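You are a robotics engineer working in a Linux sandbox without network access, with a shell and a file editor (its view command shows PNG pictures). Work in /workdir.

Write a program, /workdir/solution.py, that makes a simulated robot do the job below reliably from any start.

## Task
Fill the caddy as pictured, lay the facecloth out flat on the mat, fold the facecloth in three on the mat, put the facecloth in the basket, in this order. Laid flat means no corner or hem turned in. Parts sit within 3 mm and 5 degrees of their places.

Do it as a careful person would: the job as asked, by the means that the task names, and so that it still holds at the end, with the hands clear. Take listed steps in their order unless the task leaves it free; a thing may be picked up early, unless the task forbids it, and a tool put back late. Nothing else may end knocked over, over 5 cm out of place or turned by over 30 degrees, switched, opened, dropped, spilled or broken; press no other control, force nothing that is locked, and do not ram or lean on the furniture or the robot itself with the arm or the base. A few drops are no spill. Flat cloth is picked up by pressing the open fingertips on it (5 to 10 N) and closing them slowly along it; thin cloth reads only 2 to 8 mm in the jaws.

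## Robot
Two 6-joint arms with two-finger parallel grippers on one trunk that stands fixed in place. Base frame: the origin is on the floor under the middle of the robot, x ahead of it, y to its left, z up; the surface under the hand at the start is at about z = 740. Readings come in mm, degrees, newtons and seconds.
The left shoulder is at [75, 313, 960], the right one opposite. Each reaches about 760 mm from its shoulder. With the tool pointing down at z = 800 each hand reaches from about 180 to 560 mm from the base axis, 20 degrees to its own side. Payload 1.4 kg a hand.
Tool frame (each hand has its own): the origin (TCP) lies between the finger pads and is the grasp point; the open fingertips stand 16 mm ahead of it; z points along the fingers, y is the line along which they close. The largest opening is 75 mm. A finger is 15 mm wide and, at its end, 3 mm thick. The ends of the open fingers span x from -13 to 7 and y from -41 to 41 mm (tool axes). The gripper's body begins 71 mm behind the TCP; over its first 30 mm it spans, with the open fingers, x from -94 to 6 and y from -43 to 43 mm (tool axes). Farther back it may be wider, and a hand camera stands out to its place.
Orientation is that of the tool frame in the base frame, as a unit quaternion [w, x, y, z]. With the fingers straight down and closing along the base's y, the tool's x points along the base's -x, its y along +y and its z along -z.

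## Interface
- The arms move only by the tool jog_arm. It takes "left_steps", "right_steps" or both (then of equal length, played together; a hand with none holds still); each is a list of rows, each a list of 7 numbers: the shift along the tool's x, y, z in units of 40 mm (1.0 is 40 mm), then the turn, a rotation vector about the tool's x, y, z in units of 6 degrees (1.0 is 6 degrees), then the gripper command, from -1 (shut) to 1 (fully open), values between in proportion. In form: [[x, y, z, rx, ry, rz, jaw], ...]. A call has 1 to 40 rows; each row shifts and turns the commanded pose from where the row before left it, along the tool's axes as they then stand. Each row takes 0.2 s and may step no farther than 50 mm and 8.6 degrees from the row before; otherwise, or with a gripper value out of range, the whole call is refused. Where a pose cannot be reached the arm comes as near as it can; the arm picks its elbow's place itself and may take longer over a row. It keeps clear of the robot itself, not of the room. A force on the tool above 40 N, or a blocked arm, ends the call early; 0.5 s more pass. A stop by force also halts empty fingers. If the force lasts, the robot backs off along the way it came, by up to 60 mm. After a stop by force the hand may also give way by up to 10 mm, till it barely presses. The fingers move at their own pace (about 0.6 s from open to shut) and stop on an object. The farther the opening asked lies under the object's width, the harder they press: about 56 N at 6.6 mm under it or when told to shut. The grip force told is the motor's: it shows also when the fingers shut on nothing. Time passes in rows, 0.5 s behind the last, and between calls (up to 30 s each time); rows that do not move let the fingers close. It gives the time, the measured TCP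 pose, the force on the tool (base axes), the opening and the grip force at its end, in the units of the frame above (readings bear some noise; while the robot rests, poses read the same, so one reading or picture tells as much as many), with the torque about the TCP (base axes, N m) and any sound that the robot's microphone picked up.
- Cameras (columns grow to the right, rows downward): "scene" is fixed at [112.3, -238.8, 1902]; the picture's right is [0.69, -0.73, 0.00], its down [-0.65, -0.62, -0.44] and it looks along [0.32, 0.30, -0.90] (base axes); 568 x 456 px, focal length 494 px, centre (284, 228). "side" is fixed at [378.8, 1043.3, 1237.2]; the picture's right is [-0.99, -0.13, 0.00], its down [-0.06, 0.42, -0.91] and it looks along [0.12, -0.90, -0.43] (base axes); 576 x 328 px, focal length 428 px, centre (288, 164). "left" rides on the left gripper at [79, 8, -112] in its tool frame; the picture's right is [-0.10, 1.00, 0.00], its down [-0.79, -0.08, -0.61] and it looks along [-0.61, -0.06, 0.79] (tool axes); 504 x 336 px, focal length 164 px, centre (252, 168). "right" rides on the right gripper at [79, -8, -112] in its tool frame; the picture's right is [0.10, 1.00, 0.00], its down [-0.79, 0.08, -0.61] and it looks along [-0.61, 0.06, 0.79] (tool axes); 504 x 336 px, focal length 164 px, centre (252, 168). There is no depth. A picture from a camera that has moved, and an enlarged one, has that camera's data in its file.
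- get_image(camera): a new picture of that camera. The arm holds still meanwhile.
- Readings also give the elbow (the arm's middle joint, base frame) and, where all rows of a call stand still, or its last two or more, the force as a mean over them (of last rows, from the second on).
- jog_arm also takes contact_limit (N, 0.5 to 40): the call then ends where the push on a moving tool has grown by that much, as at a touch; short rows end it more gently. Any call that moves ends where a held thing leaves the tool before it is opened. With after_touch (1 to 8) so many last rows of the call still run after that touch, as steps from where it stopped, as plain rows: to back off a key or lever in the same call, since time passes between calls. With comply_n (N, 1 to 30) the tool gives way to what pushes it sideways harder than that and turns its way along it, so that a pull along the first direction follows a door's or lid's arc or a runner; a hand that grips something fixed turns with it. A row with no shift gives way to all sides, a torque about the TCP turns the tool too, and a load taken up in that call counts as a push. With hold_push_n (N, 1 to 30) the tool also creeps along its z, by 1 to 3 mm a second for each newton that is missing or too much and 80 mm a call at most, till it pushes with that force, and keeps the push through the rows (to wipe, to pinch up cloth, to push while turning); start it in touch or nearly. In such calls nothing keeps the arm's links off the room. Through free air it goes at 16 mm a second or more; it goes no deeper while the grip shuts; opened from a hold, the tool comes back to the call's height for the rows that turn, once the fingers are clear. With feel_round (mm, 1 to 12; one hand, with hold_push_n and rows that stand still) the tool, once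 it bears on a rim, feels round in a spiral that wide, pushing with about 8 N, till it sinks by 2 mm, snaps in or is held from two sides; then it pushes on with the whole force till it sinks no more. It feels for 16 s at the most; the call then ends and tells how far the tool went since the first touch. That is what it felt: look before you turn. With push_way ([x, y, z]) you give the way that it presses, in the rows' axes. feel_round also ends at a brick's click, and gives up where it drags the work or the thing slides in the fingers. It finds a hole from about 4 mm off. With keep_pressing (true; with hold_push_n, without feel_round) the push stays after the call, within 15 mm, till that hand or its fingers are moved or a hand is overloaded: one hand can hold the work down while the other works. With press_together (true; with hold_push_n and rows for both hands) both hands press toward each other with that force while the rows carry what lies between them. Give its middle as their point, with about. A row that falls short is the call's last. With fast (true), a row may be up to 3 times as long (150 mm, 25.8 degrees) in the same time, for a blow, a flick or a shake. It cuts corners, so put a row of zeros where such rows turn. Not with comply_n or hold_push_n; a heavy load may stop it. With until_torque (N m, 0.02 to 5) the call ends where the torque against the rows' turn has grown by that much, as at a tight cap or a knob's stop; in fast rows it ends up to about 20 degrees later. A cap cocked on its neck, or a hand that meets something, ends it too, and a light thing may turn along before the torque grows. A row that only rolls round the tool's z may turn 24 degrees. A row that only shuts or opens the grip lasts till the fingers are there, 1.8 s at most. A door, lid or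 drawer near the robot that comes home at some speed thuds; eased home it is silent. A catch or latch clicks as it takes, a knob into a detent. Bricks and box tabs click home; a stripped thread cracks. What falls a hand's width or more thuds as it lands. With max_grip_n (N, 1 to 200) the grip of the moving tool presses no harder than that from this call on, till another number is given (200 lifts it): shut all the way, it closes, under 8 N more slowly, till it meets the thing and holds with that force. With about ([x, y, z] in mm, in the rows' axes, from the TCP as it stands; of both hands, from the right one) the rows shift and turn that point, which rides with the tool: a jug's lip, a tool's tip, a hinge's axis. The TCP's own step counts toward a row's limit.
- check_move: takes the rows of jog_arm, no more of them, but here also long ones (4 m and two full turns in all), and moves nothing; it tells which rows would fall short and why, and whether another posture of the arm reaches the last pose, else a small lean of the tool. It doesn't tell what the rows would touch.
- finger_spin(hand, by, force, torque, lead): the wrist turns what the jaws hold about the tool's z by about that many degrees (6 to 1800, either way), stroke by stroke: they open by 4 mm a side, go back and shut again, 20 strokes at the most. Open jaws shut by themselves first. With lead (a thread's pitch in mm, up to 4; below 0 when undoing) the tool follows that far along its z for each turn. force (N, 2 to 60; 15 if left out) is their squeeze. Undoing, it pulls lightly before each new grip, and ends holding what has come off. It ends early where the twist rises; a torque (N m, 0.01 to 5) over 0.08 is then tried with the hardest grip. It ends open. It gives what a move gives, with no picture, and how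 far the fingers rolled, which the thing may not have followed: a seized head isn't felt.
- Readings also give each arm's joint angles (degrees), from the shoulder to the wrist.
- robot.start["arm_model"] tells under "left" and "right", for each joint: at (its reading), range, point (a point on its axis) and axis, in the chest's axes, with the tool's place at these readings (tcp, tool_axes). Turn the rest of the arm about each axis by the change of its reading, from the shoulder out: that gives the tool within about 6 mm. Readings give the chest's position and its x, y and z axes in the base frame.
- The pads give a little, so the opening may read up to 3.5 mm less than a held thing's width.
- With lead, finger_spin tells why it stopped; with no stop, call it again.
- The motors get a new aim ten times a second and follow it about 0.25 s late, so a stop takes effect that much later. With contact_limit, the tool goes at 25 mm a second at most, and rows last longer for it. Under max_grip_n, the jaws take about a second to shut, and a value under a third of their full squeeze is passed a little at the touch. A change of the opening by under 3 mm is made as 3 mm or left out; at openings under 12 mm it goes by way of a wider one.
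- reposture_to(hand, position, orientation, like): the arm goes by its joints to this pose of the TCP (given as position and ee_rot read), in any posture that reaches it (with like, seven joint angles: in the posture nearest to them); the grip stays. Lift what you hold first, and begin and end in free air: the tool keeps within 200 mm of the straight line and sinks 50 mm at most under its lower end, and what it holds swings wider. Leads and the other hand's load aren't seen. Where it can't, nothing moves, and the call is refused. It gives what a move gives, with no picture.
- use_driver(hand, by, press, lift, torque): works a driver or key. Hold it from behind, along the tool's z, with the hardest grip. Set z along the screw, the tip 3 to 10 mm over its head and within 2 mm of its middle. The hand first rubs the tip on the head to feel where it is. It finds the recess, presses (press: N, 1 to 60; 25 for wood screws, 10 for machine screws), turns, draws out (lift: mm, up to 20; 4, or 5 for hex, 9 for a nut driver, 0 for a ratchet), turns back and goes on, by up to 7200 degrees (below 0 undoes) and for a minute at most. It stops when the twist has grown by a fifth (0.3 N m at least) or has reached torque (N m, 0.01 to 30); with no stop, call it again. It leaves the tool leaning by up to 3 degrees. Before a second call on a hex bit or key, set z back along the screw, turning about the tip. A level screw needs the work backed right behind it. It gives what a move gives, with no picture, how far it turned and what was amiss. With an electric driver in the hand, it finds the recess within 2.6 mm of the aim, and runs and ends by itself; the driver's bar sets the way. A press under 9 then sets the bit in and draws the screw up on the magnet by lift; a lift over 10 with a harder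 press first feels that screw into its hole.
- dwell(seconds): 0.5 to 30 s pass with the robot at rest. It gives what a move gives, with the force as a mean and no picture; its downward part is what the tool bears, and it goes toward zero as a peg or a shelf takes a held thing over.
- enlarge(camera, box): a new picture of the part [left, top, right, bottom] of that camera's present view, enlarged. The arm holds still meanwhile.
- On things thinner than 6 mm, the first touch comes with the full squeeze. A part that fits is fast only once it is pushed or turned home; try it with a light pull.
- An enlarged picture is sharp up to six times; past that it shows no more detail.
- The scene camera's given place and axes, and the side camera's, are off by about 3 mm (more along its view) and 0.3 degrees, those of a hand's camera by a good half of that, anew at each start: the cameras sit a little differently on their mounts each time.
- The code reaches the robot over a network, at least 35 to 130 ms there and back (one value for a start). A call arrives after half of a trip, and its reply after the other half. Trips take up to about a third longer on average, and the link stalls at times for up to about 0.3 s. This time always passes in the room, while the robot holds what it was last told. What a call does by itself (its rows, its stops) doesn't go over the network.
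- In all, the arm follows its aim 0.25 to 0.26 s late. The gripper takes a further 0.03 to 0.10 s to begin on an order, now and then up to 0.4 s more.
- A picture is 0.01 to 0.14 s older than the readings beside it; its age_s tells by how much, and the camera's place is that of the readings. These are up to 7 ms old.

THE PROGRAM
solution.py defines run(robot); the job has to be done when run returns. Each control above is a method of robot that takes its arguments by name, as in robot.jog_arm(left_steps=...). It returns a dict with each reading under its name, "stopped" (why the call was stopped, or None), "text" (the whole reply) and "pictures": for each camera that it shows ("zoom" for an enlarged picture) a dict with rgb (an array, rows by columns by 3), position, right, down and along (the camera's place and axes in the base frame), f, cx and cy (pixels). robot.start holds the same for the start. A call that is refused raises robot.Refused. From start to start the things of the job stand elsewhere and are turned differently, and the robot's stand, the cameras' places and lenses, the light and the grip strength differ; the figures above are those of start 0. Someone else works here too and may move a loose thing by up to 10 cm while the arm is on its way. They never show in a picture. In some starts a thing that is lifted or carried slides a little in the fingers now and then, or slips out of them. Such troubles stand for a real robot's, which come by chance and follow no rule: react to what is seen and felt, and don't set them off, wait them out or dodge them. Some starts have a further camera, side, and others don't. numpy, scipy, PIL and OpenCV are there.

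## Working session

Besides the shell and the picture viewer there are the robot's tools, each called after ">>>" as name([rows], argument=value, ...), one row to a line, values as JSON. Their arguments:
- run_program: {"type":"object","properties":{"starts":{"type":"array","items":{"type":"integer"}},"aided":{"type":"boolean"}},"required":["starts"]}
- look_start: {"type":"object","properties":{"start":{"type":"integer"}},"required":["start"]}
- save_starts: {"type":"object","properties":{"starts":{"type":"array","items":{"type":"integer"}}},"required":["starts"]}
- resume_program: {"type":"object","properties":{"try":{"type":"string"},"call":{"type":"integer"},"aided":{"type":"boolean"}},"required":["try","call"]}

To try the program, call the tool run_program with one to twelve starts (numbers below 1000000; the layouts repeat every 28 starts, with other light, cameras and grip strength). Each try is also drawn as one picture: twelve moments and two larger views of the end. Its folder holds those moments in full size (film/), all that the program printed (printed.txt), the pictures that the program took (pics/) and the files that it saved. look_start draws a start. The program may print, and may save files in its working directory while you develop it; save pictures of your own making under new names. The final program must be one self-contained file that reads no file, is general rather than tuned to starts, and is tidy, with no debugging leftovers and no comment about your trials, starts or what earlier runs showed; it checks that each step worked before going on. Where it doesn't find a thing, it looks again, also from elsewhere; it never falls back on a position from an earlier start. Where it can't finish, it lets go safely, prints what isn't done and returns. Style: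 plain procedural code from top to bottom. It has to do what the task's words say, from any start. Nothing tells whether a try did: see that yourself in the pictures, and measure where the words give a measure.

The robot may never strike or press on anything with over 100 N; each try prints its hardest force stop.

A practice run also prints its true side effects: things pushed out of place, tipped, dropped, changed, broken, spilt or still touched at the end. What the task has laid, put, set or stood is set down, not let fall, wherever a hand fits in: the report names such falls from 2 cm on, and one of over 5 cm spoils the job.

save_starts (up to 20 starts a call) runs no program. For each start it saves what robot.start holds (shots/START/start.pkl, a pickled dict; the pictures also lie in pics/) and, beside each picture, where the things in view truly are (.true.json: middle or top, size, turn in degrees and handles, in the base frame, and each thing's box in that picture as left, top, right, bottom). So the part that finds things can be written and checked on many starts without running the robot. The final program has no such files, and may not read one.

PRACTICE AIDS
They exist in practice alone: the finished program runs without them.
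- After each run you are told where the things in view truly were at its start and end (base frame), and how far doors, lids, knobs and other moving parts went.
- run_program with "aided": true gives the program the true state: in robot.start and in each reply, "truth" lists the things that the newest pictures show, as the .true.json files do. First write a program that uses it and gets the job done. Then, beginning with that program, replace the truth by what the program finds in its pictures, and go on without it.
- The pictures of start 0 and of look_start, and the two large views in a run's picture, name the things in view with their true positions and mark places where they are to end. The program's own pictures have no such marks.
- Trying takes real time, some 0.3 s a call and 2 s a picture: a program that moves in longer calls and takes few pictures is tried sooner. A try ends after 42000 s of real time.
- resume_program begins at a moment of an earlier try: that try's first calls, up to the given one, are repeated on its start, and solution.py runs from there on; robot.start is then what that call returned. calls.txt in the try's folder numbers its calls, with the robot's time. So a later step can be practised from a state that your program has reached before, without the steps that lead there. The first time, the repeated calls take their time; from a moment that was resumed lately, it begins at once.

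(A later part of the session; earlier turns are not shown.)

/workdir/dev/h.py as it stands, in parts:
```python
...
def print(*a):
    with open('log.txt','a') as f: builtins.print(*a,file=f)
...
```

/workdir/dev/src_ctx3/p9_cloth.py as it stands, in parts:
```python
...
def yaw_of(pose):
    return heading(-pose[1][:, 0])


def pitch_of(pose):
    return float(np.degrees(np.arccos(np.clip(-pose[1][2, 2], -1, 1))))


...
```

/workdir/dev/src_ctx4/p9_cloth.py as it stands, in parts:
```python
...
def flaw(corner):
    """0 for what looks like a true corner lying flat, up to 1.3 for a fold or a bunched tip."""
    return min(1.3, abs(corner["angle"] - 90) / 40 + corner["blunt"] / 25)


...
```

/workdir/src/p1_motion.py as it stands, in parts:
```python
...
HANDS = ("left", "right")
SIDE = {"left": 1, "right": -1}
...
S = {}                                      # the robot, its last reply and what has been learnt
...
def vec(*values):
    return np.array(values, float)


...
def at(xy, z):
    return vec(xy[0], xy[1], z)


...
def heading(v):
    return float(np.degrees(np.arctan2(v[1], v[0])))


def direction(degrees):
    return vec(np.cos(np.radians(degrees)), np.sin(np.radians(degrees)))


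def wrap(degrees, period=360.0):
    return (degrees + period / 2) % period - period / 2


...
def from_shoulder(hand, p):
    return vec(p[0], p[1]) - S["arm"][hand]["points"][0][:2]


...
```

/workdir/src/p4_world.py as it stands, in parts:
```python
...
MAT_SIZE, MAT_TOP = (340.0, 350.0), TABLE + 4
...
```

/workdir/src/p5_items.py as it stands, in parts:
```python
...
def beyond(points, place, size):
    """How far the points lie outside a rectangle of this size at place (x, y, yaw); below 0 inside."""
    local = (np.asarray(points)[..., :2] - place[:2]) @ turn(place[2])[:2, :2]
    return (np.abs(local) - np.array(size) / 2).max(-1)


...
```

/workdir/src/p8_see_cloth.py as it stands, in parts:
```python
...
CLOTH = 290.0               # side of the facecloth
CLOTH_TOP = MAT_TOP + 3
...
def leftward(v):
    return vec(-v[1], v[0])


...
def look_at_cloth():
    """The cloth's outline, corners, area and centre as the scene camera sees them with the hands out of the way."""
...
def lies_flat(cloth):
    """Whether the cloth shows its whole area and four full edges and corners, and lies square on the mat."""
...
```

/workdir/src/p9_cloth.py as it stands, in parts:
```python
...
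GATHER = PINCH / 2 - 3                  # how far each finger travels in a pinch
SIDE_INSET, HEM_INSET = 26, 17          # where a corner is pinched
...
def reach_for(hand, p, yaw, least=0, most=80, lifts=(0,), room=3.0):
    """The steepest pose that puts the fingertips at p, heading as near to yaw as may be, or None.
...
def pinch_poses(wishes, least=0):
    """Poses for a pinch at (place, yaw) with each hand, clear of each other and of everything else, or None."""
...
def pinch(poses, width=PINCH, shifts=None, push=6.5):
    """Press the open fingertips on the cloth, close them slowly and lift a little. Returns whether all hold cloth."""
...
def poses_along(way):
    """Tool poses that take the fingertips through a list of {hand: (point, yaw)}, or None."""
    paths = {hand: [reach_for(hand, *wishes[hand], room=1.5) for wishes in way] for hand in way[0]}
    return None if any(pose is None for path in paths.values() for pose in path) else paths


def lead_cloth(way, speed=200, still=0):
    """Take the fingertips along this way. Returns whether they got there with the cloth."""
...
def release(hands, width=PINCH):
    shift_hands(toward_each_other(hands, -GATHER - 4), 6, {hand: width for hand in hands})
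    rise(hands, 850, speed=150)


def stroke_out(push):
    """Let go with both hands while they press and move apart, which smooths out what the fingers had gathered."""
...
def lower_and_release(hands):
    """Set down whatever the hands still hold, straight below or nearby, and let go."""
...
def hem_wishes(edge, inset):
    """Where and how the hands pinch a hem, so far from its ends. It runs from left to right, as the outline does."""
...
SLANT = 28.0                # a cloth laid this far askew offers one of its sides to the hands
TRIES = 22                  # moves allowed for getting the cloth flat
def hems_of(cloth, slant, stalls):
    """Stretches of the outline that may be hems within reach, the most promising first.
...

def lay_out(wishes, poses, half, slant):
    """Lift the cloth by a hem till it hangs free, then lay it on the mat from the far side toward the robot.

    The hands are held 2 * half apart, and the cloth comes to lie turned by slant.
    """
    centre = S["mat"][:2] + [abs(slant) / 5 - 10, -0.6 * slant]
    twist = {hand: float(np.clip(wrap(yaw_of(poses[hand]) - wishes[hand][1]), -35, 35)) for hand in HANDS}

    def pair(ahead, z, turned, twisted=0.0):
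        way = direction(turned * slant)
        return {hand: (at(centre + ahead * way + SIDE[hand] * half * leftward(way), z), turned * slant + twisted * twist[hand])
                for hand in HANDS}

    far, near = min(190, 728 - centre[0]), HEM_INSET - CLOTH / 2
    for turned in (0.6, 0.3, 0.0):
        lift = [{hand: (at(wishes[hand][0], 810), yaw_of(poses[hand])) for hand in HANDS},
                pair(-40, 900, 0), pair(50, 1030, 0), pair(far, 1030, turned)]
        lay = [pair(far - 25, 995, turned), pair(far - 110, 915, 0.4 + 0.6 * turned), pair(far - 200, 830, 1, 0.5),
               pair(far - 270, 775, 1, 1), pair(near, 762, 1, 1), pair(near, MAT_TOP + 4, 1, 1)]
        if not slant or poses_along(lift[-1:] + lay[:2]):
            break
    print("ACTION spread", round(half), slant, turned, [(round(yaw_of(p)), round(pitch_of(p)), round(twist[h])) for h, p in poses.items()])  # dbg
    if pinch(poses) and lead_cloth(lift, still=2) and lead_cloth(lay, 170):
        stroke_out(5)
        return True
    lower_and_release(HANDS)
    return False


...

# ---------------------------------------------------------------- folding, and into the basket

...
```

```bash
cd /workdir && cat src/p8_see_cloth.py src/pz_run.py src/p2_moves.py
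```

```text
# ---------------------------------------------------------------- seeing the cloth and the basket

CLOTH = 290.0               # side of the facecloth
CLOTH_TOP = MAT_TOP + 3
BASKET_SIZE, BASKET_TOP = (150.0, 340.0), TABLE + 32


def warmth(c):
    """About 0.55 for the cloth, 0.4 for wicker and 0 or less for the table and the mat."""
    return (c[..., 0] - c[..., 2]) / (c[..., 0] + 0.15)


def goldenness(c):
    """About 0.38 for the cloth and 0.22 for wicker."""
    return (c[..., 1] - c[..., 2]) / (c[..., 0] + 0.1)


def find_basket():
    place = S["mat"][:2] + [90, -400]
    grid = level_grid(place - [290, 400], place + [260, 300], (TABLE + BASKET_TOP) / 2, 2.0)
    for cam in views_of(place, [block(place, 200, 300, BASKET_TOP)]):
        colours = cv2.GaussianBlur(from_above(cam, balanced(cam), grid), (0, 0), 1.5)
        wicker = ramp(warmth(colours), 0.12, 0.28) * (1 - 0.55 * ramp(goldenness(colours), 0.28, 0.34))
        score, pose = best_matches(wicker, grid, lambda x, y: slab(x, y, BASKET_SIZE, 25), 215, np.arange(-48, 49, 4.0))[0]
        score, pose = best_matches(wicker, grid, lambda x, y: slab(x, y, BASKET_SIZE, 25), 215, pose[2] + np.arange(-3, 4.0))[0]
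        print("basket", round(score, 2), pose)  # dbg
        if score > 0.45:
            S["basket"] = pose
            return True
    return False


def cloth_mask(cam, grid):
    """The largest patch of the cloth's colour on this grid; the basket and the caddy are told apart from it."""
    def hidden_by(place, size, top):
        body = block(place, size[0] / 2 + 5, size[1] / 2 + 5, top, place[2])
        return sample(shadow_mask(cam, [body], 1), project(cam, grid)) > 0.5

    colours = from_above(cam, cv2.GaussianBlur(balanced(cam), (0, 0), 0.7), grid)
    golden = cv2.GaussianBlur(goldenness(colours), (0, 0), 1.5) > 0.315
    solid = ndimage.binary_closing(ndimage.binary_opening(golden, iterations=3), iterations=5)
    mask = (warmth(colours) > 0.27) & ~hidden_by(S["caddy"], CADDY_SIZE, CADDY_TOP + 60)
    mask &= solid | ~hidden_by(S["basket"], BASKET_SIZE, BASKET_TOP)
    labels, count = ndimage.label(ndimage.binary_opening(mask, iterations=1))
    core = ndimage.sum(golden, labels, np.arange(count + 1))
    return ndimage.binary_fill_holes(labels == core[1:].argmax() + 1) if count else mask & False


def outline_of(mask, grid):
    """Points a millimetre apart round the patch, anticlockwise as seen from above."""
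    cells = max(cv2.findContours(mask.astype(np.uint8), cv2.RETR_EXTERNAL, cv2.CHAIN_APPROX_NONE)[0], key=len)[:, 0]
    points = ndimage.gaussian_filter1d(grid[cells[:, 1], cells[:, 0], :2], 1.5, axis=0, mode="wrap")
    if cv2.contourArea(points.astype(np.float32), oriented=True) < 0:
        points = points[::-1]
    points = np.r_[points, points[:1]]
    lengths = np.r_[0, np.cumsum(np.linalg.norm(np.diff(points, axis=0), axis=1))]
    return np.stack([np.interp(np.arange(lengths[-1]), lengths, points[:, k]) for k in (0, 1)], 1)


def cross(a, b):
    return a[..., 0] * b[..., 1] - a[..., 1] * b[..., 0]


def leftward(v):
    return vec(-v[1], v[0])


def corners_of(outline, span=30):
    """The outline's corners in order.

    Blunt is how far a corner falls short of where its two edges meet; its flaw runs from 0,
    for a square corner with straight edges, to 1.3 for a fold or a bunched tip.
    """
    after, before = np.roll(outline, -span, 0) - outline, np.roll(outline, span, 0) - outline
    angle = np.degrees(np.arctan2(cross(after, before), (after * before).sum(1))) % 360
    corners = []
    for i in np.flatnonzero((angle == ndimage.minimum_filter1d(angle, 2 * span + 1, mode="wrap")) & (angle < 132)):
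        around = np.roll(outline, -i, 0) - outline[i]
        a, b = unit(around[45] - around[14]), unit(around[-45] - around[-14])
        blunt = norm(around[14] + a * cross(around[-14] - around[14], b) / max(cross(a, b), 0.2))
        inward = heading(unit(around[70]) + unit(around[-70]))
        stray = np.abs([cross(around[:80], direction(inward - 45)), cross(around[-80:], direction(inward + 45))]).max()
        corners.append({"index": i, "point": outline[i], "inward": unit(a + b), "blunt": blunt,
                        "angle": float(np.degrees(np.arctan2(cross(a, b), a @ b)) % 360),
                        "flaw": float(np.clip((stray - 4) / 12 + blunt / 25, 0, 1.3))})
    return corners


def describe_cloth(cam, low, high):
    grid = level_grid(low, high, CLOTH_TOP, 1.0)
    mask = cloth_mask(cam, grid)
    if mask.sum() < 6000:
        return None
    outline = outline_of(mask, grid)
    return {"outline": outline, "corners": corners_of(outline), "area": float(mask.sum()), "centre": grid[mask].mean(0)[:2]}


def look_at_cloth():
    """The cloth's outline, corners, area and centre as the scene camera sees them with the hands out of the way."""
    for cam in views_of(S["mat"][:2] - [50, 200]):
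        cloth = describe_cloth(cam, S["mat"][:2] - [280, 750], S["mat"][:2] + [260, 400])
        if cloth is not None:
            low, high = cloth["outline"].min(0) - 30, cloth["outline"].max(0) + 30
            cam = scene_view(block((low + high) / 2, *(high - low) / 2, CLOTH_TOP))
            cloth = describe_cloth(cam, low, high) or cloth
            debug_cloth(cam, cloth)  # dbg
            return cloth
    return None


def edge_between(cloth, first, second):
    count = (second["index"] - first["index"]) % len(cloth["outline"])
    return np.roll(cloth["outline"], -first["index"], 0)[:count + 1]


def bulge(edge):
    """The farthest that an edge strays from the straight line between its ends."""
    return float(np.abs(cross(edge - edge[0], unit(edge[-1] - edge[0]))).max())


def four_corners(cloth):
    """Near left, near right, far right and far left corner if the outline has just these four, else None."""
    corners = cloth["corners"]
    if len(corners) != 4:
        return None
    first = int(np.argmax([corner["point"] @ vec(-1, 1) for corner in corners]))
    return corners[first:] + corners[:first]


def lies_flat(cloth):
    """Whether the cloth shows its whole area and four full edges and corners, and lies square on the mat."""
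    corners = four_corners(cloth)
    if corners is None:
        return False
    edges = [edge_between(cloth, a, b) for a, b in zip(corners, corners[1:] + corners[:1])]
    print("flat?", round(cloth["area"] / CLOTH ** 2, 3), [(round(norm(e[-1] - e[0])), round(bulge(e))) for e in edges], [(round(c["angle"]), round(c["blunt"])) for c in corners], round(beyond(cloth["outline"], S["mat"], MAT_SIZE).max()), round(heading(edges[0][0] - edges[0][-1]) - 90))  # dbg
    return (cloth["area"] > 0.95 * CLOTH ** 2
            and all(norm(edge[-1] - edge[0]) > CLOTH - 22 and bulge(edge) < 14 for edge in edges)
            and all(abs(corner["angle"] - 90) < 15 and corner["blunt"] < 7 for corner in corners)
            and beyond(cloth["outline"], S["mat"], MAT_SIZE).max() < 3)


def strip_of(cloth):
    """Middle, direction (to the left), length and width of the least rectangle round the cloth."""
    centre, (a, b), angle = cv2.minAreaRect(cloth["outline"].astype(np.float32))
    along = direction(angle if a > b else angle + 90)
    return vec(*centre), along * np.sign(along[1]), max(a, b), min(a, b)


def is_folded(cloth, slack=0.0):
    """Whether the cloth forms an even strip of its full length and a third of its width."""
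    _, _, length, width = strip_of(cloth)
    print("strip?", round(length), round(width), round(cloth["area"] / length / width, 2), round(cloth["area"] / CLOTH ** 2, 3))  # dbg
    return (abs(length - CLOTH) < 22 + slack and -14 - slack < width - CLOTH / 3 < 24 + slack
            and cloth["area"] > (0.84 - slack / 200) * length * width)


def is_in_basket(cloth):
    """Whether all of the cloth shows inside the basket's rim."""
    pixels = project(S["scene"], [at(p, CLOTH_TOP) for p in cloth["outline"]])
    at_rim = on_level(S["scene"], pixels, BASKET_TOP)
    print("over rim", round(beyond(at_rim, S["basket"], BASKET_SIZE).max(), 1))  # dbg
    return beyond(at_rim, S["basket"], BASKET_SIZE).max() < 2


# ---------------------------------------------------------------- the job

ROUNDS = 4                  # how often the cloth may be laid out afresh


def do_job():
    """Returns what is not done, or None."""
    if not (find_mat() and find_caddy() and find_basket()):
        return "the whole job: the mat, the caddy or the basket was not found"
    for hand in HANDS:
        if not calibrate(hand):
            return f"the whole job: the {hand} hand's camera could not make out the mat"
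        park([hand])
    for name in ITEMS:
        if not fill(name):
            print("RESULT", name, "FAILED"); continue  # dbg
            return f"filling the caddy, from the {name} on, and all steps with the facecloth"
    checkpoint("caddy")  # dbg
    for _ in range(ROUNDS):
        undone = "laying the facecloth flat, folding it and putting it in the basket"
        cloth = lay_flat()
        if cloth is None:
            break
        checkpoint("flat")  # dbg
        undone = "folding the facecloth and putting it in the basket"
        cloth = fold_in_three(cloth)
        if cloth is not None:
            checkpoint("folded")  # dbg
            undone = "putting the folded facecloth in the basket"
            if put_in_basket(cloth):
                return None
    return undone


def run(robot):
    begin(robot)
    try:
        undone = do_job()
    except robot.Refused as refusal:
        undone = f"the rest of the job, since a move was refused ({refusal})"
        lower_and_release(HANDS)
    park()
    print("Done." if undone is None else f"Not done: {undone}.")


# ---------------------------------------------------------------- where the hands truly are

# What lies between the readings and the truth: joint offsets, shift and tilt of the arm's base,
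# shift and tilt of the hand camera on its mount.
ERROR_MEAN = np.r_[np.zeros(10), -1.0, np.zeros(6)]
ERROR_SPREAD = vec(0.7, 1.2, 1.2, 1.8, 1.8, 1.8, 7, 4, 4, 0.25, 0.4, 1.7, 1.7, 1.7, 0.2, 0.2, 0.2)
CAMERA_MOUNT = vec(79, 0, -112)
FRICTION = vec(0.22, 0.85, 0.6, 0.65, 0.55, 0.55)       # degrees by which each joint trails its command


def angles(hand):
    """The joint angles, refined by the finer reading of the TCP's position."""
    q = np.array(S["reply"][hand + "_joint angles"])[JOINTS]
    P, _, axes, points = forward(hand, q)
    lever = np.radians(np.cross(axes, P - points)).T
    return q + lever.T @ np.linalg.solve(lever @ lever.T + 16 * np.eye(3), S["reply"][hand + "_position"] - P)


def reading(hand):
    return forward(hand, angles(hand))[:2]


def opening(hand):
    return S["reply"][hand + "_grip_width"]


def error_terms(hand, q, camera=False):
    """How each error shifts (mm) and turns (degrees) the tool, or its camera, about the TCP."""
    P, R, axes, points = forward(hand, q)

    def turning(about, pivots):
        return np.r_[np.radians(np.cross(about, P - pivots)).T, about.T]

    def shifting(ways):
        return np.r_[ways, np.zeros((3, 3))]

    mount = np.c_[shifting(R), turning(R.T, P + R @ CAMERA_MOUNT)]
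    return np.c_[turning(axes, points), shifting(np.eye(3)), turning(np.eye(3)[:2], points[0]), mount * camera]


def hand_error(hand, q, camera=False):
    information, weighted = S["errors"][hand]
    return error_terms(hand, q, camera) @ np.linalg.solve(information, weighted)


def learn_error(hand, q, seen, covariance):
    terms = error_terms(hand, q, camera=True)
    weight = np.linalg.inv(covariance + np.diag([0.8] * 3 + [0.15] * 3) ** 2)
    information, weighted = S["errors"][hand]
    S["errors"][hand] = information + terms.T @ weight @ terms, weighted + terms.T @ weight @ seen


def tool_pose(hand):
    P, R = reading(hand)
    error = hand_error(hand, angles(hand))
    return P + error[:3], rot(np.radians(error[3:])) @ R


def solve(hand, P, R, q=None):
    """The joint readings at which the tool truly has this pose, and the room to the joint limits."""
    q, room = inverse(hand, P, R, q)
    for _ in range(2):
        error = hand_error(hand, q)
        q, room = inverse(hand, P - error[:3], rot(-np.radians(error[3:])) @ R, q)
    return q, room


def reachable(hand, poses, room=5.0):
    return all(solve(hand, P, R)[1] >= room for P, R in poses)


# ---------------------------------------------------------------- moving

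def begin(robot):
    S.clear()
    S.update(robot=robot, start=robot.start, reply=robot.start, arm={}, errors={}, aim={}, jaw={},
             mat=None, caddy=None, basket=None, items={}, seated=[])
    for hand in HANDS:
        S["arm"][hand] = load_arm(robot.start, hand)
        S["errors"][hand] = np.diag(ERROR_SPREAD ** -2), ERROR_MEAN / ERROR_SPREAD ** 2
        S["aim"][hand] = angles(hand)
        S["jaw"][hand] = 75.0


def send(tracks, jaws=None, ease=False, **options):
    """Play rows that lead each hand through its list of joint aims. Returns why it stopped early, or None.

    The fingers get their new opening at once or, with ease, little by little.
    """
    before = dict(S["jaw"])
    S["jaw"].update(jaws or {})
    count = max(len(track) for track in tracks.values())
    for first in range(0, count, 40):
        steps, played = {}, {}
        for hand, track in tracks.items():
            played[hand] = [S["aim"][hand]] + list(track[first:first + 40])
            poses = [forward(hand, q)[:2] for q in played[hand]]
            widths = np.linspace(before[hand] if ease else S["jaw"][hand], S["jaw"][hand], count + 1)[first + 1:]
            steps[hand + "_steps"] = [[*map(float, R0.T @ (P1 - P0) / 40), *map(float, np.degrees(rotvec(R0.T @ R1)) / 6),
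                                       float(np.clip(width / 37.5 - 1, -1, 1))]
                                      for (P0, R0), (P1, R1), width in zip(poses, poses[1:], widths)]
        S["reply"] = S["robot"].jog_arm(**steps, **options)
        stopped = S["reply"]["stopped"]
        for hand, track in played.items():
            if not (stopped or ease) and norm(forward(hand, track[-1])[0] - reading(hand)[0]) > 45:
                stopped = "fell short"
                print("FELL SHORT", [line for line in S["reply"]["text"].split("\n") if ": [" not in line])  # dbg
        if stopped: print("STOPPED", S["reply"]["clock"], stopped[:150], count, {h: (reading(h)[0], angles(h), S["reply"][h + "_wrist_force"], np.array(t)[-12::3].round().tolist()) for h, t in played.items()})  # dbg
        for hand, track in played.items():
            S["aim"][hand] = angles(hand) if stopped else track[-1]
        if stopped:
            return stopped
    return None


def between(hand, q0, q1, count, straight):
    """Joint aims from q0 to q1, with the tool on a straight line if asked and possible, else with the joints turning evenly."""
    shares = np.arange(1, count + 1) / count
    even = [q0 + s * (q1 - q0) for s in shares]
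    if not straight:
        return even
    (P0, R0), (P1, R1) = forward(hand, q0)[:2], forward(hand, q1)[:2]
    line = [inverse(hand, P0 + s * (P1 - P0), R0 @ rot(s * rotvec(R0.T @ R1)), q) for s, q in zip(shares, even)]
    return [q for q, _ in line] if min(room for _, room in line) > -15 else even


def row_length(hand, track, speed):
    poses = [forward(hand, q)[:2] for q in track]
    return max(max(norm(P1 - P0) / min(48, speed * 0.2), np.degrees(norm(rotvec(R0.T @ R1))) / 8.3)
               for (P0, R0), (P1, R1) in zip(poses, poses[1:]))


def move_joints(goals, jaws=None, speed=240, straight=True, still=0, **options):
    """Take the hands through equally long lists of joint aims, in step with each other."""
    tracks = {hand: [S["aim"][hand]] for hand in goals}
    for leg in zip(*goals.values()):
        count, length = 1, 2.0
        while length > 1:
            parts = {hand: [tracks[hand][-1]] + between(hand, tracks[hand][-1], q, count, straight)
                     for hand, q in zip(goals, leg)}
            length = max(row_length(hand, part, speed) for hand, part in parts.items())
            if length > 1 and count > 60:
                straight = False
            count = int(np.ceil(count * length))
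        for hand, part in parts.items():
            tracks[hand] += part[1:]
    return send({hand: track[1:] + track[-1:] * still for hand, track in tracks.items()}, jaws, **options)


def move(paths, jaws=None, **options):
    """Take the hands through equally long lists of true tool poses."""
    return move_joints({hand: [solve(hand, P, R)[0] for P, R in path] for hand, path in paths.items()}, jaws, **options)


def grip(jaws, rows=1, **options):
    return send({hand: [S["aim"][hand]] * rows for hand in jaws}, jaws, **options)


def press(hand, force, rows, **options):
    """Let the tool creep straight down till it pushes with this force."""
    return grip({hand: S["jaw"][hand]}, rows, hold_push_n=force, push_way=(reading(hand)[1].T @ -UP).tolist(), **options)


def renew_aim(hand, q):
    """Give the arm an absolute aim, since a call that presses shifts the aim by an amount that is not told."""
    P, R = forward(hand, q)[:2]
    try:
        S["reply"] = S["robot"].reposture_to(hand=hand, position=P.tolist(), like=list(S["reply"][hand + "_joint angles"]),
                                             orientation=np.roll(Rotation.from_matrix(R).as_quat(), 1).tolist())
        S["aim"][hand] = q
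    except S["robot"].Refused:
        import sys; print("REPOSTURE REFUSED", hand, P, sys.exc_info()[1])  # dbg
        S["aim"][hand] = angles(hand)


def creep(goals, point=np.zeros(3), insist=False, speed=60):
    """One short step to true tool poses, each joint led by its friction; point (tool frame) is kept exact.

    With insist, a joint that has stuck short of its goal is led farther than before.
    """
    aims = {}
    for hand, (P, R) in goals.items():
        q, aim = angles(hand), S["aim"][hand]
        gap = solve(hand, P, R, q)[0] - q
        gap *= 15 / max(15, np.abs(gap).max())
        p, r, axes, points = forward(hand, q)
        lever = np.cross(axes, p + r @ point - points).T
        idle = np.where(np.abs(gap) < [0, 0, 0, 0.4, 0.4, 0.4], gap, 0)
        gap = gap - idle
        gap[:3] += np.linalg.lstsq(lever[:, :3], lever @ idle, rcond=0.05)[0]
        way = np.sign(gap) * (np.abs(gap) > [0.05, 0.08, 0.12, 0, 0, 0])
        lead = np.abs(gap) + 0.7 * FRICTION
        if insist:
            lead = np.maximum(lead, way * (aim - q) + np.minimum(np.abs(gap), 0.4 * FRICTION))
        aims[hand] = [np.where(way != 0, q + way * lead, aim)]
    return move_joints(aims, speed=speed, straight=False)


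def settle(goals, tolerance=1.5, tries=4, point=np.zeros(3)):
    """Creep until every hand is at its goal. Returns whether they all are."""
    for attempt in range(tries + 1):
        off = {}
        for hand, (P, R) in goals.items():
            p, r = tool_pose(hand)
            if norm(P + R @ point - p - r @ point) > tolerance or np.degrees(norm(rotvec(R @ r.T))) > 1.2:
                off[hand] = P, R
        if not off or attempt == tries or creep(off, point, insist=attempt > 0):
            return not off


def rise(hands, height, **options):
    """Straight up to this height, the fingers leaning outward as far as the arm needs."""
    paths = {}
    for hand in hands:
        P, R = tool_pose(hand)
        if P[2] < height - 10:
            out = unit(from_shoulder(hand, P))
            choices = [(at(P[:2] - back * out, height), rot(np.radians(lean) * vec(out[1], -out[0], 0)) @ R)
                       for back in (0, 20, 40, 80) for lean in (0, 5, 10, 20, 30)]
            paths[hand] = [next((pose for pose in choices if reachable(hand, [pose], 2)), choices[-1])]
    return move(paths, **options) if paths else None


def park(hands=HANDS):
    """Swing the hands out to the sides, where they hide nothing from the scene camera."""
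    rise(hands, 880)
    rest = vec(-75, 5, 104, 62, 90, 0)
    away = [hand for hand in hands if np.abs(S["aim"][hand] - rest).max() > 5]
    if away:
        move_joints({hand: [np.r_[S["aim"][hand][0] - 15, rest[1:]], rest] if S["aim"][hand][0] > -40 else [rest] * 2
                     for hand in away}, straight=False)
```

```bash
cd /workdir; cat dev/build.py; cat dev/top.py; cat runs/027_start1001/log.txt | grep -E "ACTION|LOOK|hem|pinched|LOST|STOPPED" | cut -c1-220 | head -90
```

```text
import glob,sys
FILES=lambda:sorted(glob.glob('/workdir/src/p*.py'))
def source(): return ''.join(l for f in FILES() for l in open(f) if not l.rstrip().endswith('# dbg'))
def load(ns):
    for k in ('debug_fit','debug_caddy','debug_cloth','debug_case','show','side','true_item','checkpoint'): ns.setdefault(k,lambda *a:None)
    for f in FILES(): exec(compile(open(f).read(),f,'exec'),ns)
if __name__=='__main__': open(sys.argv[1] if len(sys.argv)>1 else '/workdir/solution.py','w').write(source())
# top-down sheet of kept scene pictures: top.py run pattern cols [res] [half] [dx dy]
import sys,os; sys.path.insert(0,'/workdir/dev')
from lib import *
run,pat,cols=sys.argv[1],sys.argv[2],int(sys.argv[3]); res=float(sys.argv[4]) if len(sys.argv)>4 else 1.0
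half=float(sys.argv[5]) if len(sys.argv)>5 else 200; dx,dy=(float(sys.argv[6]),float(sys.argv[7])) if len(sys.argv)>7 else (0,0)
ims=[];lab=[]
for d in sorted(glob.glob(f'/workdir/runs/{run}*'),key=lambda d:(d.split('_')[0],int(d.split('start')[1].split('_')[0]))):
    s=int(d.split('start')[1].split('_')[0]); m=truth(s%28)['mat_top']['top']
    for f in sorted(sum((glob.glob(f'{d}/s*{p}*.pkl') for p in pat.split(',')),[])):
        c=pickle.load(open(f,'rb')); c=c.get('cam',c)
        ims.append(ortho(c,m[0]+dx-half,m[0]+dx+half,m[1]+dy-half,m[1]+dy+half,746,res)); lab.append(f"{s} {os.path.basename(f)[1:-4]}")
sheet(ims,cols,'/workdir/v/a.png',lab)
LOOK 1 494 0.691 ([[412, -72, 747], [569, 61, 747], [610, 78, 747], [661, -100, 755]], 0.71, 766.0)
hem [499.2 176.7] 270 -27 [0.3, 1.06] 2.13
hem [499.2 176.7] 251 -28 [0.3, 1.5] 2.98
hem [488.6 161.9] 251 -26 [1.5, 1.06] 4.48
ACTION spread 100 28.0 0.6 [(-23, 0, 0), (-37, 0, 0)]
pinched [4.6, 3.8]
LOOK 2 542 0.683 ([[538, -196, 751], [506, -13, 747], [508, 41, 747], [693, -29, 755]], 0.69, 771.0)
hem [581.  49.] 251 -75 [1.5, 0.6] 4.49
hem [383.6  -5.4] 235 25 [0.6, 1.3] 4.95
hem [383.6  -5.4] 251 28 [0.6, 1.5] 4.98
ACTION spread 94 -28.0 0.6 [(-68, 21, 35), (-64, 0, 0)]
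STOPPED 559.4 stopped in row 8 (left hand): the arm was blocked (arm near the other arm); the commanded pose is now the measured one 8 {'left': (array([551.3,  27. , 767.6]), array([ 27.6,  70.4,  42.5,  48.8,  75.4, -40
pinched [3.8, 8.4]
LOOK 3 589 0.599 ([[647, -151, 747], [510, -2, 747], [503, 42, 747], [607, 118, 753]], 0.61, 787.0)
hem [395.7 -37.3] 284 67 [0.51, 0.18] 1.2
hem [421.  -55.9] 251 69 [1.5, 0.18] 2.67
hem [395.7 -37.3] 251 64 [0.51, 1.5] 3.26
ACTION spread 100 -28.0 0.6 [(63, 0, 0), (77, 39, -10)]
pinched [3.0, 3.4]
LOOK 4 639 0.594 ([[369, -59, 743], [602, 69, 748], [604, 79, 747], [648, -99, 753]], 0.61, 775.0)
ACTION drag right [540.2 127.5] [554.3  67.5] 5 77 42
pinched [8.7]
LOOK 5 676 0.333 ([[462, -116, 750], [586, -38, 747], [568, -39, 775], [561, -142, 751]], 0.34, 794.0)
hem [561.9  80.4] 283 -20 [0.99, 0.94] 4.16
hem [531.7  71.9] 251 -14 [1.5, 0.94] 4.78
hem [561.9  80.4] 237 -28 [0.99, 1.3] 5.03
ACTION drag right [554.9  48.1] [554.3  67.5] 5 78 36
pinched [9.9]
LOOK 6 718 0.291 ([[500, -159, 751], [614, -31, 749], [536, -21, 779], [562, -98, 747]], 0.3, 794.0)
hem [563.4  99.4] 246 -29 [1.14, 0.9] 4.05
hem [568.2  98. ] 251 -30 [1.5, 0.9] 4.42
hem [563.4  99.4] 251 -28 [1.14, 1.5] 4.86
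ACTION spread 85 -28.0 0.6 [(-41, 18, 0), (-19, 0, 0)]
pinched [6.5, 4.2]
LOOK 7 766 0.473 ([[488, -137, 747], [616, 115, 749], [526, 51, 751], [511, -104, 763]], 0.49, 781.0)
hem [473.5 153.5] 239 -23 [1.3, 0.53] 3.97
hem [484.5 157.6] 251 -25 [1.5, 0.53] 4.01
hem [430.9  47. ] 251 18 [1.5, 0.07] 4.17
ACTION spread 84 -28.0 0.6 [(-18, 0, 0), (-20, 0, 0)]
pinched [9.5, 3.8]
LOOK 8 812 0.479 ([[480, -129, 747], [645, 102, 749], [543, 77, 752], [520, -100, 763]], 0.49, 781.0)
hem [448.5  68.2] 251 10 [1.5, 0.49] 4.91
hem [517.6 158.5] 251 -33 [1.5, 0.6] 5.05
ACTION spread 94 -28.0 0.6 [(-55, 0, 0), (-26, 0, 0)]
pinched [7.6, 6.5]
LOOK 9 860 0.477 ([[486, -143, 747], [630, 100, 749], [572, 103, 752], [521, -111, 763]], 0.49, 780.0)
```

```bash
cd /workdir && python3 dev/top.py 027 cloth 5 1.5 230 && for d in runs/02[3-6]*; do [ -f $d/log.txt ] && echo $d $(grep -c "ACTION spread" $d/log.txt) $(grep -c "ACTION drag" $d/log.txt) $(grep LOOK $d/log.txt | awk '{print $4}' | tr '\n' ' '); done; ls runs/025_start1001; cat runs/025_start1001/calls.txt | tail -5
```

```text
runs/023_start150 0 0
runs/023_start151 0 0
runs/023_start152 0 0
runs/023_start153 0 0
runs/023_start154 0 0
runs/023_start155 0 0
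runs/023_start156 0 0
runs/023_start157 0 0
runs/024_start158 0 0
runs/024_start159 0 0
runs/024_start160 0 0
runs/024_start161 0 0
runs/024_start162 0 0
runs/024_start163 0 0
runs/024_start179 0 0
runs/024_start182 0 0
runs/026_start1001 2 3 0.28 0.306 0.375 0.399 0.951 0.977 0.356 0.339
runs/026_start173 6 1 0.253 0.425 0.563 0.904 0.951 0.939 0.949 0.992 0.362 0.349
runs/026_start187 5 1 0.341 0.424 0.972 0.95 0.855 0.859 0.965 0.355 0.338
runs/026_start189 2 1 0.279 0.456 0.902 0.983 0.358 0.352
runs/026_start192 5 1 0.277 0.474 0.793 0.872 0.996 0.979 0.993 0.358 0.349
runs/026_start197 2 1 0.278 0.412 0.885 0.969 0.359 0.349
runs/026_start217 2 1 0.289 0.345 0.855 0.981 0.367 0.348
runs/026_start245 2 1 0.287 0.368 0.978 0.976 0.362 0.35
calls.txt
film.png
printed.txt
solution.py
530 1008.7 s jog_arm
531 1009.5 s jog_arm
532 1013.4 s jog_arm
533 1013.5 s get_image
534 1013.9 s enlarge
```

View /workdir/v/a.png

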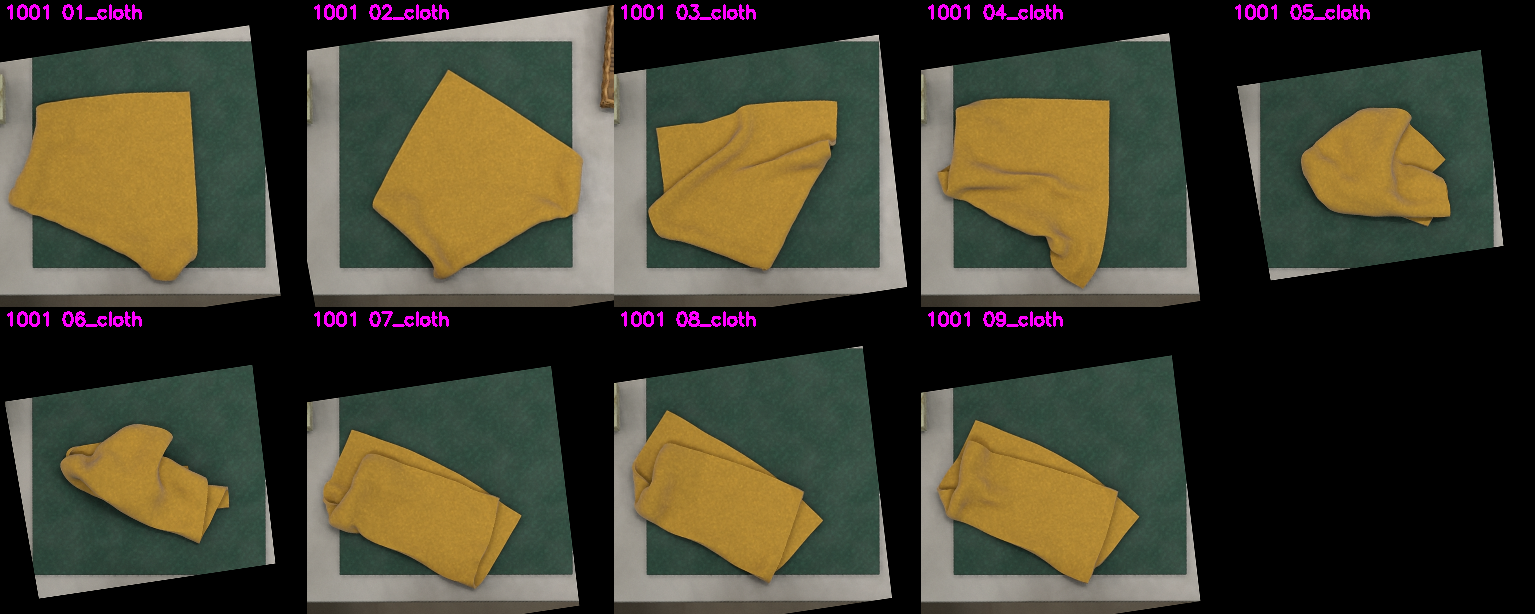

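```bash
cd /workdir && cp -r src dev/src_ctx8 && python3 - <<'EOF'
p='src/p9_cloth.py'
s=open(p).read()
a=s.index('def lay_out(wishes')
b=s.index('# ---------------------------------------------------------------- folding')
new='''def hems_in_reach(hems, inset):
    """Those of the hems that both hands can pinch, each with the places and the poses for it."""
    for edge, facing, flaws in hems:
        wishes = hem_wishes(edge, inset)
        poses = pinch_poses(wishes)
        if poses is not None:
            yield {"edge": edge, "facing": facing, "flaws": flaws, "wishes": wishes, "poses": poses}


def above_pinch(hem):
    return {hand: (at(hem["wishes"][hand][0], 810), yaw_of(hem["poses"][hand])) for hand in HANDS}


def lay_out(hem, half, slant):
    """Lift the cloth by a hem till it hangs free, then lay it on the mat from the far side toward the robot.

    The hands are held 2 * half apart, and the cloth comes to lie turned by slant.
    """
    centre = S["mat"][:2] + [abs(slant) / 5 - 10, -0.6 * slant]
    twist = {hand: float(np.clip(wrap(yaw_of(hem["poses"][hand]) - hem["wishes"][hand][1]), -35, 35)) for hand in HANDS}

    def pair(ahead, z, turned, twisted=0.0):
        way = direction(turned * slant)
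        return {hand: (at(centre + ahead * way + SIDE[hand] * half * leftward(way), z), turned * slant + twisted * twist[hand])
                for hand in HANDS}

    far, near = min(190, 728 - centre[0]), HEM_INSET - CLOTH / 2
    for turned in (0.6, 0.3, 0.0):
        lift = [above_pinch(hem), pair(-40, 900, 0), pair(50, 1030, 0), pair(far, 1030, turned)]
        lay = [pair(far - 25, 995, turned), pair(far - 110, 915, 0.4 + 0.6 * turned), pair(far - 200, 830, 1, 0.5),
               pair(far - 270, 775, 1, 1), pair(near, 762, 1, 1), pair(near, MAT_TOP + 4, 1, 1)]
        if not slant or poses_along(lift[-1:] + lay[:2]):
            break
    print("ACTION spread", round(half), slant, turned, np.round(hem["flaws"], 2).tolist(), [(round(yaw_of(p)), round(pitch_of(p)), round(twist[h])) for h, p in hem["poses"].items()])  # dbg
    if pinch(hem["poses"]) and lead_cloth(lift, still=2) and lead_cloth(lay, 170):
        stroke_out(5)
        return True
    lower_and_release(HANDS)
    return False


def turn_over(cloth, hem, half):
    """Lift the cloth by an edge and lay it away from the robot, so that the end which hung free comes to lie in reach."""
    def pair(ahead, height):
        return {hand: (at(S["mat"][:2] + [ahead, SIDE[hand] * half], MAT_TOP + height), 0.0) for hand in HANDS}

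    hanging = min(320, ((cloth["outline"] - hem["edge"][0]) @ direction(hem["facing"])).max() + 10)
    laid = min(hanging - 25, 760 - S["mat"][0])
    lift = [above_pinch(hem), pair(-110, 160), pair(-160, 345)]
    lay = [pair(-120, hanging), pair(laid - 120, hanging - laid), pair(laid - 120, 14)]
    print("ACTION turn", round(half), round(hanging), round(laid), np.round(hem["flaws"], 2).tolist())  # dbg
    if pinch(hem["poses"]) and lead_cloth(lift, still=2) and lead_cloth(lay, 170):
        release(HANDS)
        return True
    lower_and_release(HANDS)
    return False


def corner_grips(cloth, inset):
    """Ways to take the cloth by a corner, the best first: the hand, its pose, the place, and the side to draw it to.

    Beside the mat the corner that points to the mat is best; on the mat, the one with the least flaw.
    """
    toward = 1 if cloth["centre"][1] < S["mat"][1] + 60 else -1
    on_mat = beyond(cloth["centre"], S["mat"], MAT_SIZE) < 0
    places = [(corner["point"] + inset * corner["inward"], heading(-corner["inward"])) for corner in sorted(
        cloth["corners"], key=lambda corner: corner["angle"] + (200 * corner["flaw"] if on_mat else -toward * corner["point"][1]))]
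    for p, yaw in places + [(cloth["centre"], 0.0)]:
        way = (1 if yaw >= 0 else -1) if on_mat else toward
        for hand in HANDS[::-way]:
            straight = heading(from_shoulder(hand, p))
            swivel = wrap(yaw - straight)
            poses = pinch_poses({hand: (p, straight + (np.clip(swivel, -100, 100) if abs(swivel) < 135 else wrap(swivel + 180)))})
            if poses is not None:
                yield hand, poses[hand], p, way


def drag(hand, pose, p, way):
    """Pinch the cloth at p and draw it across the mat to one side, so that other corners come to light."""
    x, y = S["mat"][:2]
    goal = vec(x - 15, y + way * 110)
    while reach_for(hand, at(goal, 790), 60 * way, most=30) is None and way * (goal[1] - y) > -100:
        goal[1] -= way * 10
    stages = [(at(p, 795), yaw_of(pose))]
    if way * (goal[1] - p[1]) < 180:
        stages += [(at(goal, 920), 30 * way), (vec(x - 30, y - way * 150, 1060), 30 * way)]
    stages += [(at(goal - [0, 20 * way], 790), 60 * way), (at(goal, CLOTH_TOP + 3), 60 * way)]
    print("ACTION drag", hand, p, goal, len(stages), round(yaw_of(pose)), round(pitch_of(pose)))  # dbg
    if pinch({hand: pose}) and lead_cloth([{hand: stage} for stage in stages], 150):
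        release([hand])
        return True
    lower_and_release([hand])
    return False


def lay_flat():
    """Work the cloth until it is seen to lie flat on the mat. Returns it as seen, or None.

    A hem with two good corners is laid straight. One with a single good corner is laid askew, and
    the cloth is then taken by the side next to that corner, since that side falls open. Where no good
    corner is at hand, the cloth is turned over or drawn out by a corner, in turns.
    """
    slant, best, stalls, favour, failures, turned_over = 0.0, 0.0, 0, 0.2, 0, False
    for attempt in range(TRIES + 1):
        cloth = look_at_cloth()
        if cloth is None or lies_flat(cloth):
            return cloth
        if attempt == TRIES:
            return None
        share, inset = cloth["area"] / CLOTH ** 2, SIDE_INSET + (0, -4, 3)[attempt % 3]
        afresh = best == 0
        best, stalls = max(best, share), 0 if share > best + 0.03 else stalls + 1
        hems = hems_of(cloth, slant, stalls) if beyond(cloth["centre"], S["mat"], MAT_SIZE) < 0 else []
        hem = next(islice(hems_in_reach(hems, inset), failures, None), None)
        stuck = hem is None or (stalls >= 5 if share > 0.8 else stalls >= 3 or (min(hem["flaws"]) > 0.25 and not afresh))
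        if hem is None or (stuck and turned_over):
            choices = list(islice(corner_grips(cloth, inset + 11), failures + 1))
            worked, turned_over = bool(choices) and drag(*choices[-1]), False
        else:
            flaws, length = hem["flaws"], len(hem["edge"])
            whole = max(flaws) < 0.45 and length > CLOTH - 22
            half = (CLOTH - 2 if whole else min(CLOTH - 2, length + 12)) / 2 - inset - GATHER + 2
            if stuck:
                worked = turned_over = turn_over(cloth, hem, half)
            else:
                repeated = stalls > 0 and slant == 0 and abs(hem["facing"]) < 30
                turning = 0.0 if (whole or share > 0.92) and not repeated else SLANT * np.sign(flaws[1] - flaws[0] + favour)
                worked = lay_out(hem, half, turning)
                if worked:
                    slant, favour = turning, -favour if turning else favour
        failures = 0 if worked else (failures + 1) % 3
        if stuck:
            slant, best = 0.0, 0.0


'''
open(p,'w').write(s[:a]+new+s[b:])
EOF
python3 dev/lint.py; cat dev/t_reach.py | head -60; sed -n 1,40p dev/t_plan.py
```

```text
unused globals ['run']
2036 lines; longest 131
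import sys; sys.path.insert(0,'/workdir/dev')
from t_plan import *
import t_plan; G=t_plan.__dict__
LOG=[]; LAST={}
def mv(paths,*a,**k):
    n=len(list(paths.values())[0])
    LOG.append('['+' '.join('/'.join(f"{pitch_of(paths[h][i]):.0f}" for h in paths) for i in range(n))+']')
    for h in paths:
        LAST[h]=paths[h][-1]
        for i,p in enumerate(paths[h]):
            if not clear_of_things(h,p): LOG.append(f'NEAR{h[0]}{i}')
    if len(paths)==2:
        g=min(hands_apart({h:paths[h][i] for h in paths}) for i in range(n))
        if g<30: LOG.append(f'APART{g:.0f}')
def so(push):
    for h,(P,R) in LAST.items():
        p=(P+SIDE[h]*38*R[:,1],R)
        if not clear_of_things(h,p): LOG.append('NEAROUT'+h[0])
        if not reachable(h,[p,raised(p,25)],0): LOG.append('OUTREACH'+h[0])
    LOG.append('y'+'/'.join(f"{yaw_of(p):.0f}" for p in LAST.values()))
G.update(move=mv,pinch=lambda poses,*a:LOG.append('P'+'/'.join(f"{pitch_of(p):.0f}" for p in poses.values())) or True,holds_cloth=lambda h:True,release=lambda *a:None,stroke_out=so,lower_and_release=lambda *a:LOG.append('FAIL'),look_at_cloth=lambda:None,print=lambda *a:LOG.append('UNREACH') if a[0] in('UNREACHABLE',) else LOG.append(f'z{a[3]}') if a[0]=='ACTION basket' else LOG.append(f't{a[3]} tw{a[4][0][2]}/{a[4][1][2]}') if a[0]=='ACTION spread' else None)
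def rect(c,sx,sy,yaw=0):
    g=level_grid(c-250,c+250,747,1.); m=beyond(g,np.r_[c,yaw],(sx,sy))<0; o=outline_of(m,g)
    return dict(outline=o,corners=corners_of(o),area=m.sum(),centre=c)
import builtins
from multiprocessing import Pool
def one(s):
    setup(s); S['seated']=list(ITEMS); m=S['mat'][:2]; out=[f"{s} {m} basket {S['basket']-S['mat']}"]
    for have,slant in ((0,0),(0,28),(0,-28),(28,0),(-28,0)):
        LOG.clear(); c=rect(m+[abs(have)/5-10,-0.6*have],286,286,have)
        edge,facing,fl=hems_of(c,have-90*np.sign(have))[0]; w=hem_wishes(edge,26); p=pinch_poses(w)
        if p is None: LOG.append('NOPINCH')
        else: spread(w,p,103,slant)
        l=' '.join(LOG)
        if len(sys.argv)>1 or any(k in l for k in ('NEAR','FAIL','NOP','APART','REACH')): out.append(f"   {have}>{slant} f{facing:.0f} {l}")
    LOG.clear(); fold_in_three(rect(m-[8,0],286,286)); LAST.clear(); draw_into_basket(rect(m+[85,0],105,292)); l=' '.join(LOG)
    if len(sys.argv)>1 or any(k in l for k in ('NEAR','FAIL','NOP','APART','REACH')): out.append('   fold '+l)
    return '\n'.join(out)
if __name__=='__main__':
    with Pool(2) as P:
        for r in P.map(one,list(map(int,sys.argv[1:])) or range(28)): builtins.print(r)
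import sys; sys.path.insert(0,'/workdir/dev')
from lib import *
import build,time; build.load(globals())
np.set_printoptions(precision=0,suppress=True,linewidth=200)
TN={'shampoo':'orange shampoo bottle','lotion':'white lotion bottle','soap':'pink soap pack','dental kit':'blue dental kit'}
class R_: pass
def setup(s):
    r=R_(); r.start=load(s); begin(r); T=truth(s); m=T['mat_top']['top']; S['mat']=vec(m[0],m[1],0); S['caddy']=S['mat']+[80,300,0]
    S['items']={n:(at(T[TN[n]]['centre'],TABLE),turn(T[TN[n]]['yaw']+90)) for n in ITEMS}
    S['basket']=np.r_[T['basket_top']['top'][:2],T['basket_top']['yaw']+90]
def solve_item(n):
    out=''
    for k in range(5):
        t=next_transfer(n)
        if t is None: return out+'NONE'
        m,p,direct=t; pose=S['items'][m]
        if direct: return out+f"y{yaw_of(p[0]):.0f}>{yaw_of(combined(p[2],combined(inverted(pose),p[0]))):.0f} p{pitch_of(p[0]):.0f}"
        out+=('' if m==n else '*')+('A' if upright(pose) else 'U' if upright(p[2]) else 'T'); S['items'][m]=p[2]
    return out+'LOOP'
if __name__=='__main__':
  rng=np.random.default_rng(1)
  for s in range(28):
    setup(s); out=[]; t=time.time()
    for n in ITEMS:
        if len(sys.argv)>1:
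            p=S['items'][n][0]; S['items'][n]=resting_pose(n,1,np.r_[p[:2],rng.uniform(0,360)],TABLE)
        out.append(solve_item(n).ljust(16)); S['seated'].append(n)
    print(s,int(S['caddy'][0]),'|'.join(out),round(time.time()-t,1))
```

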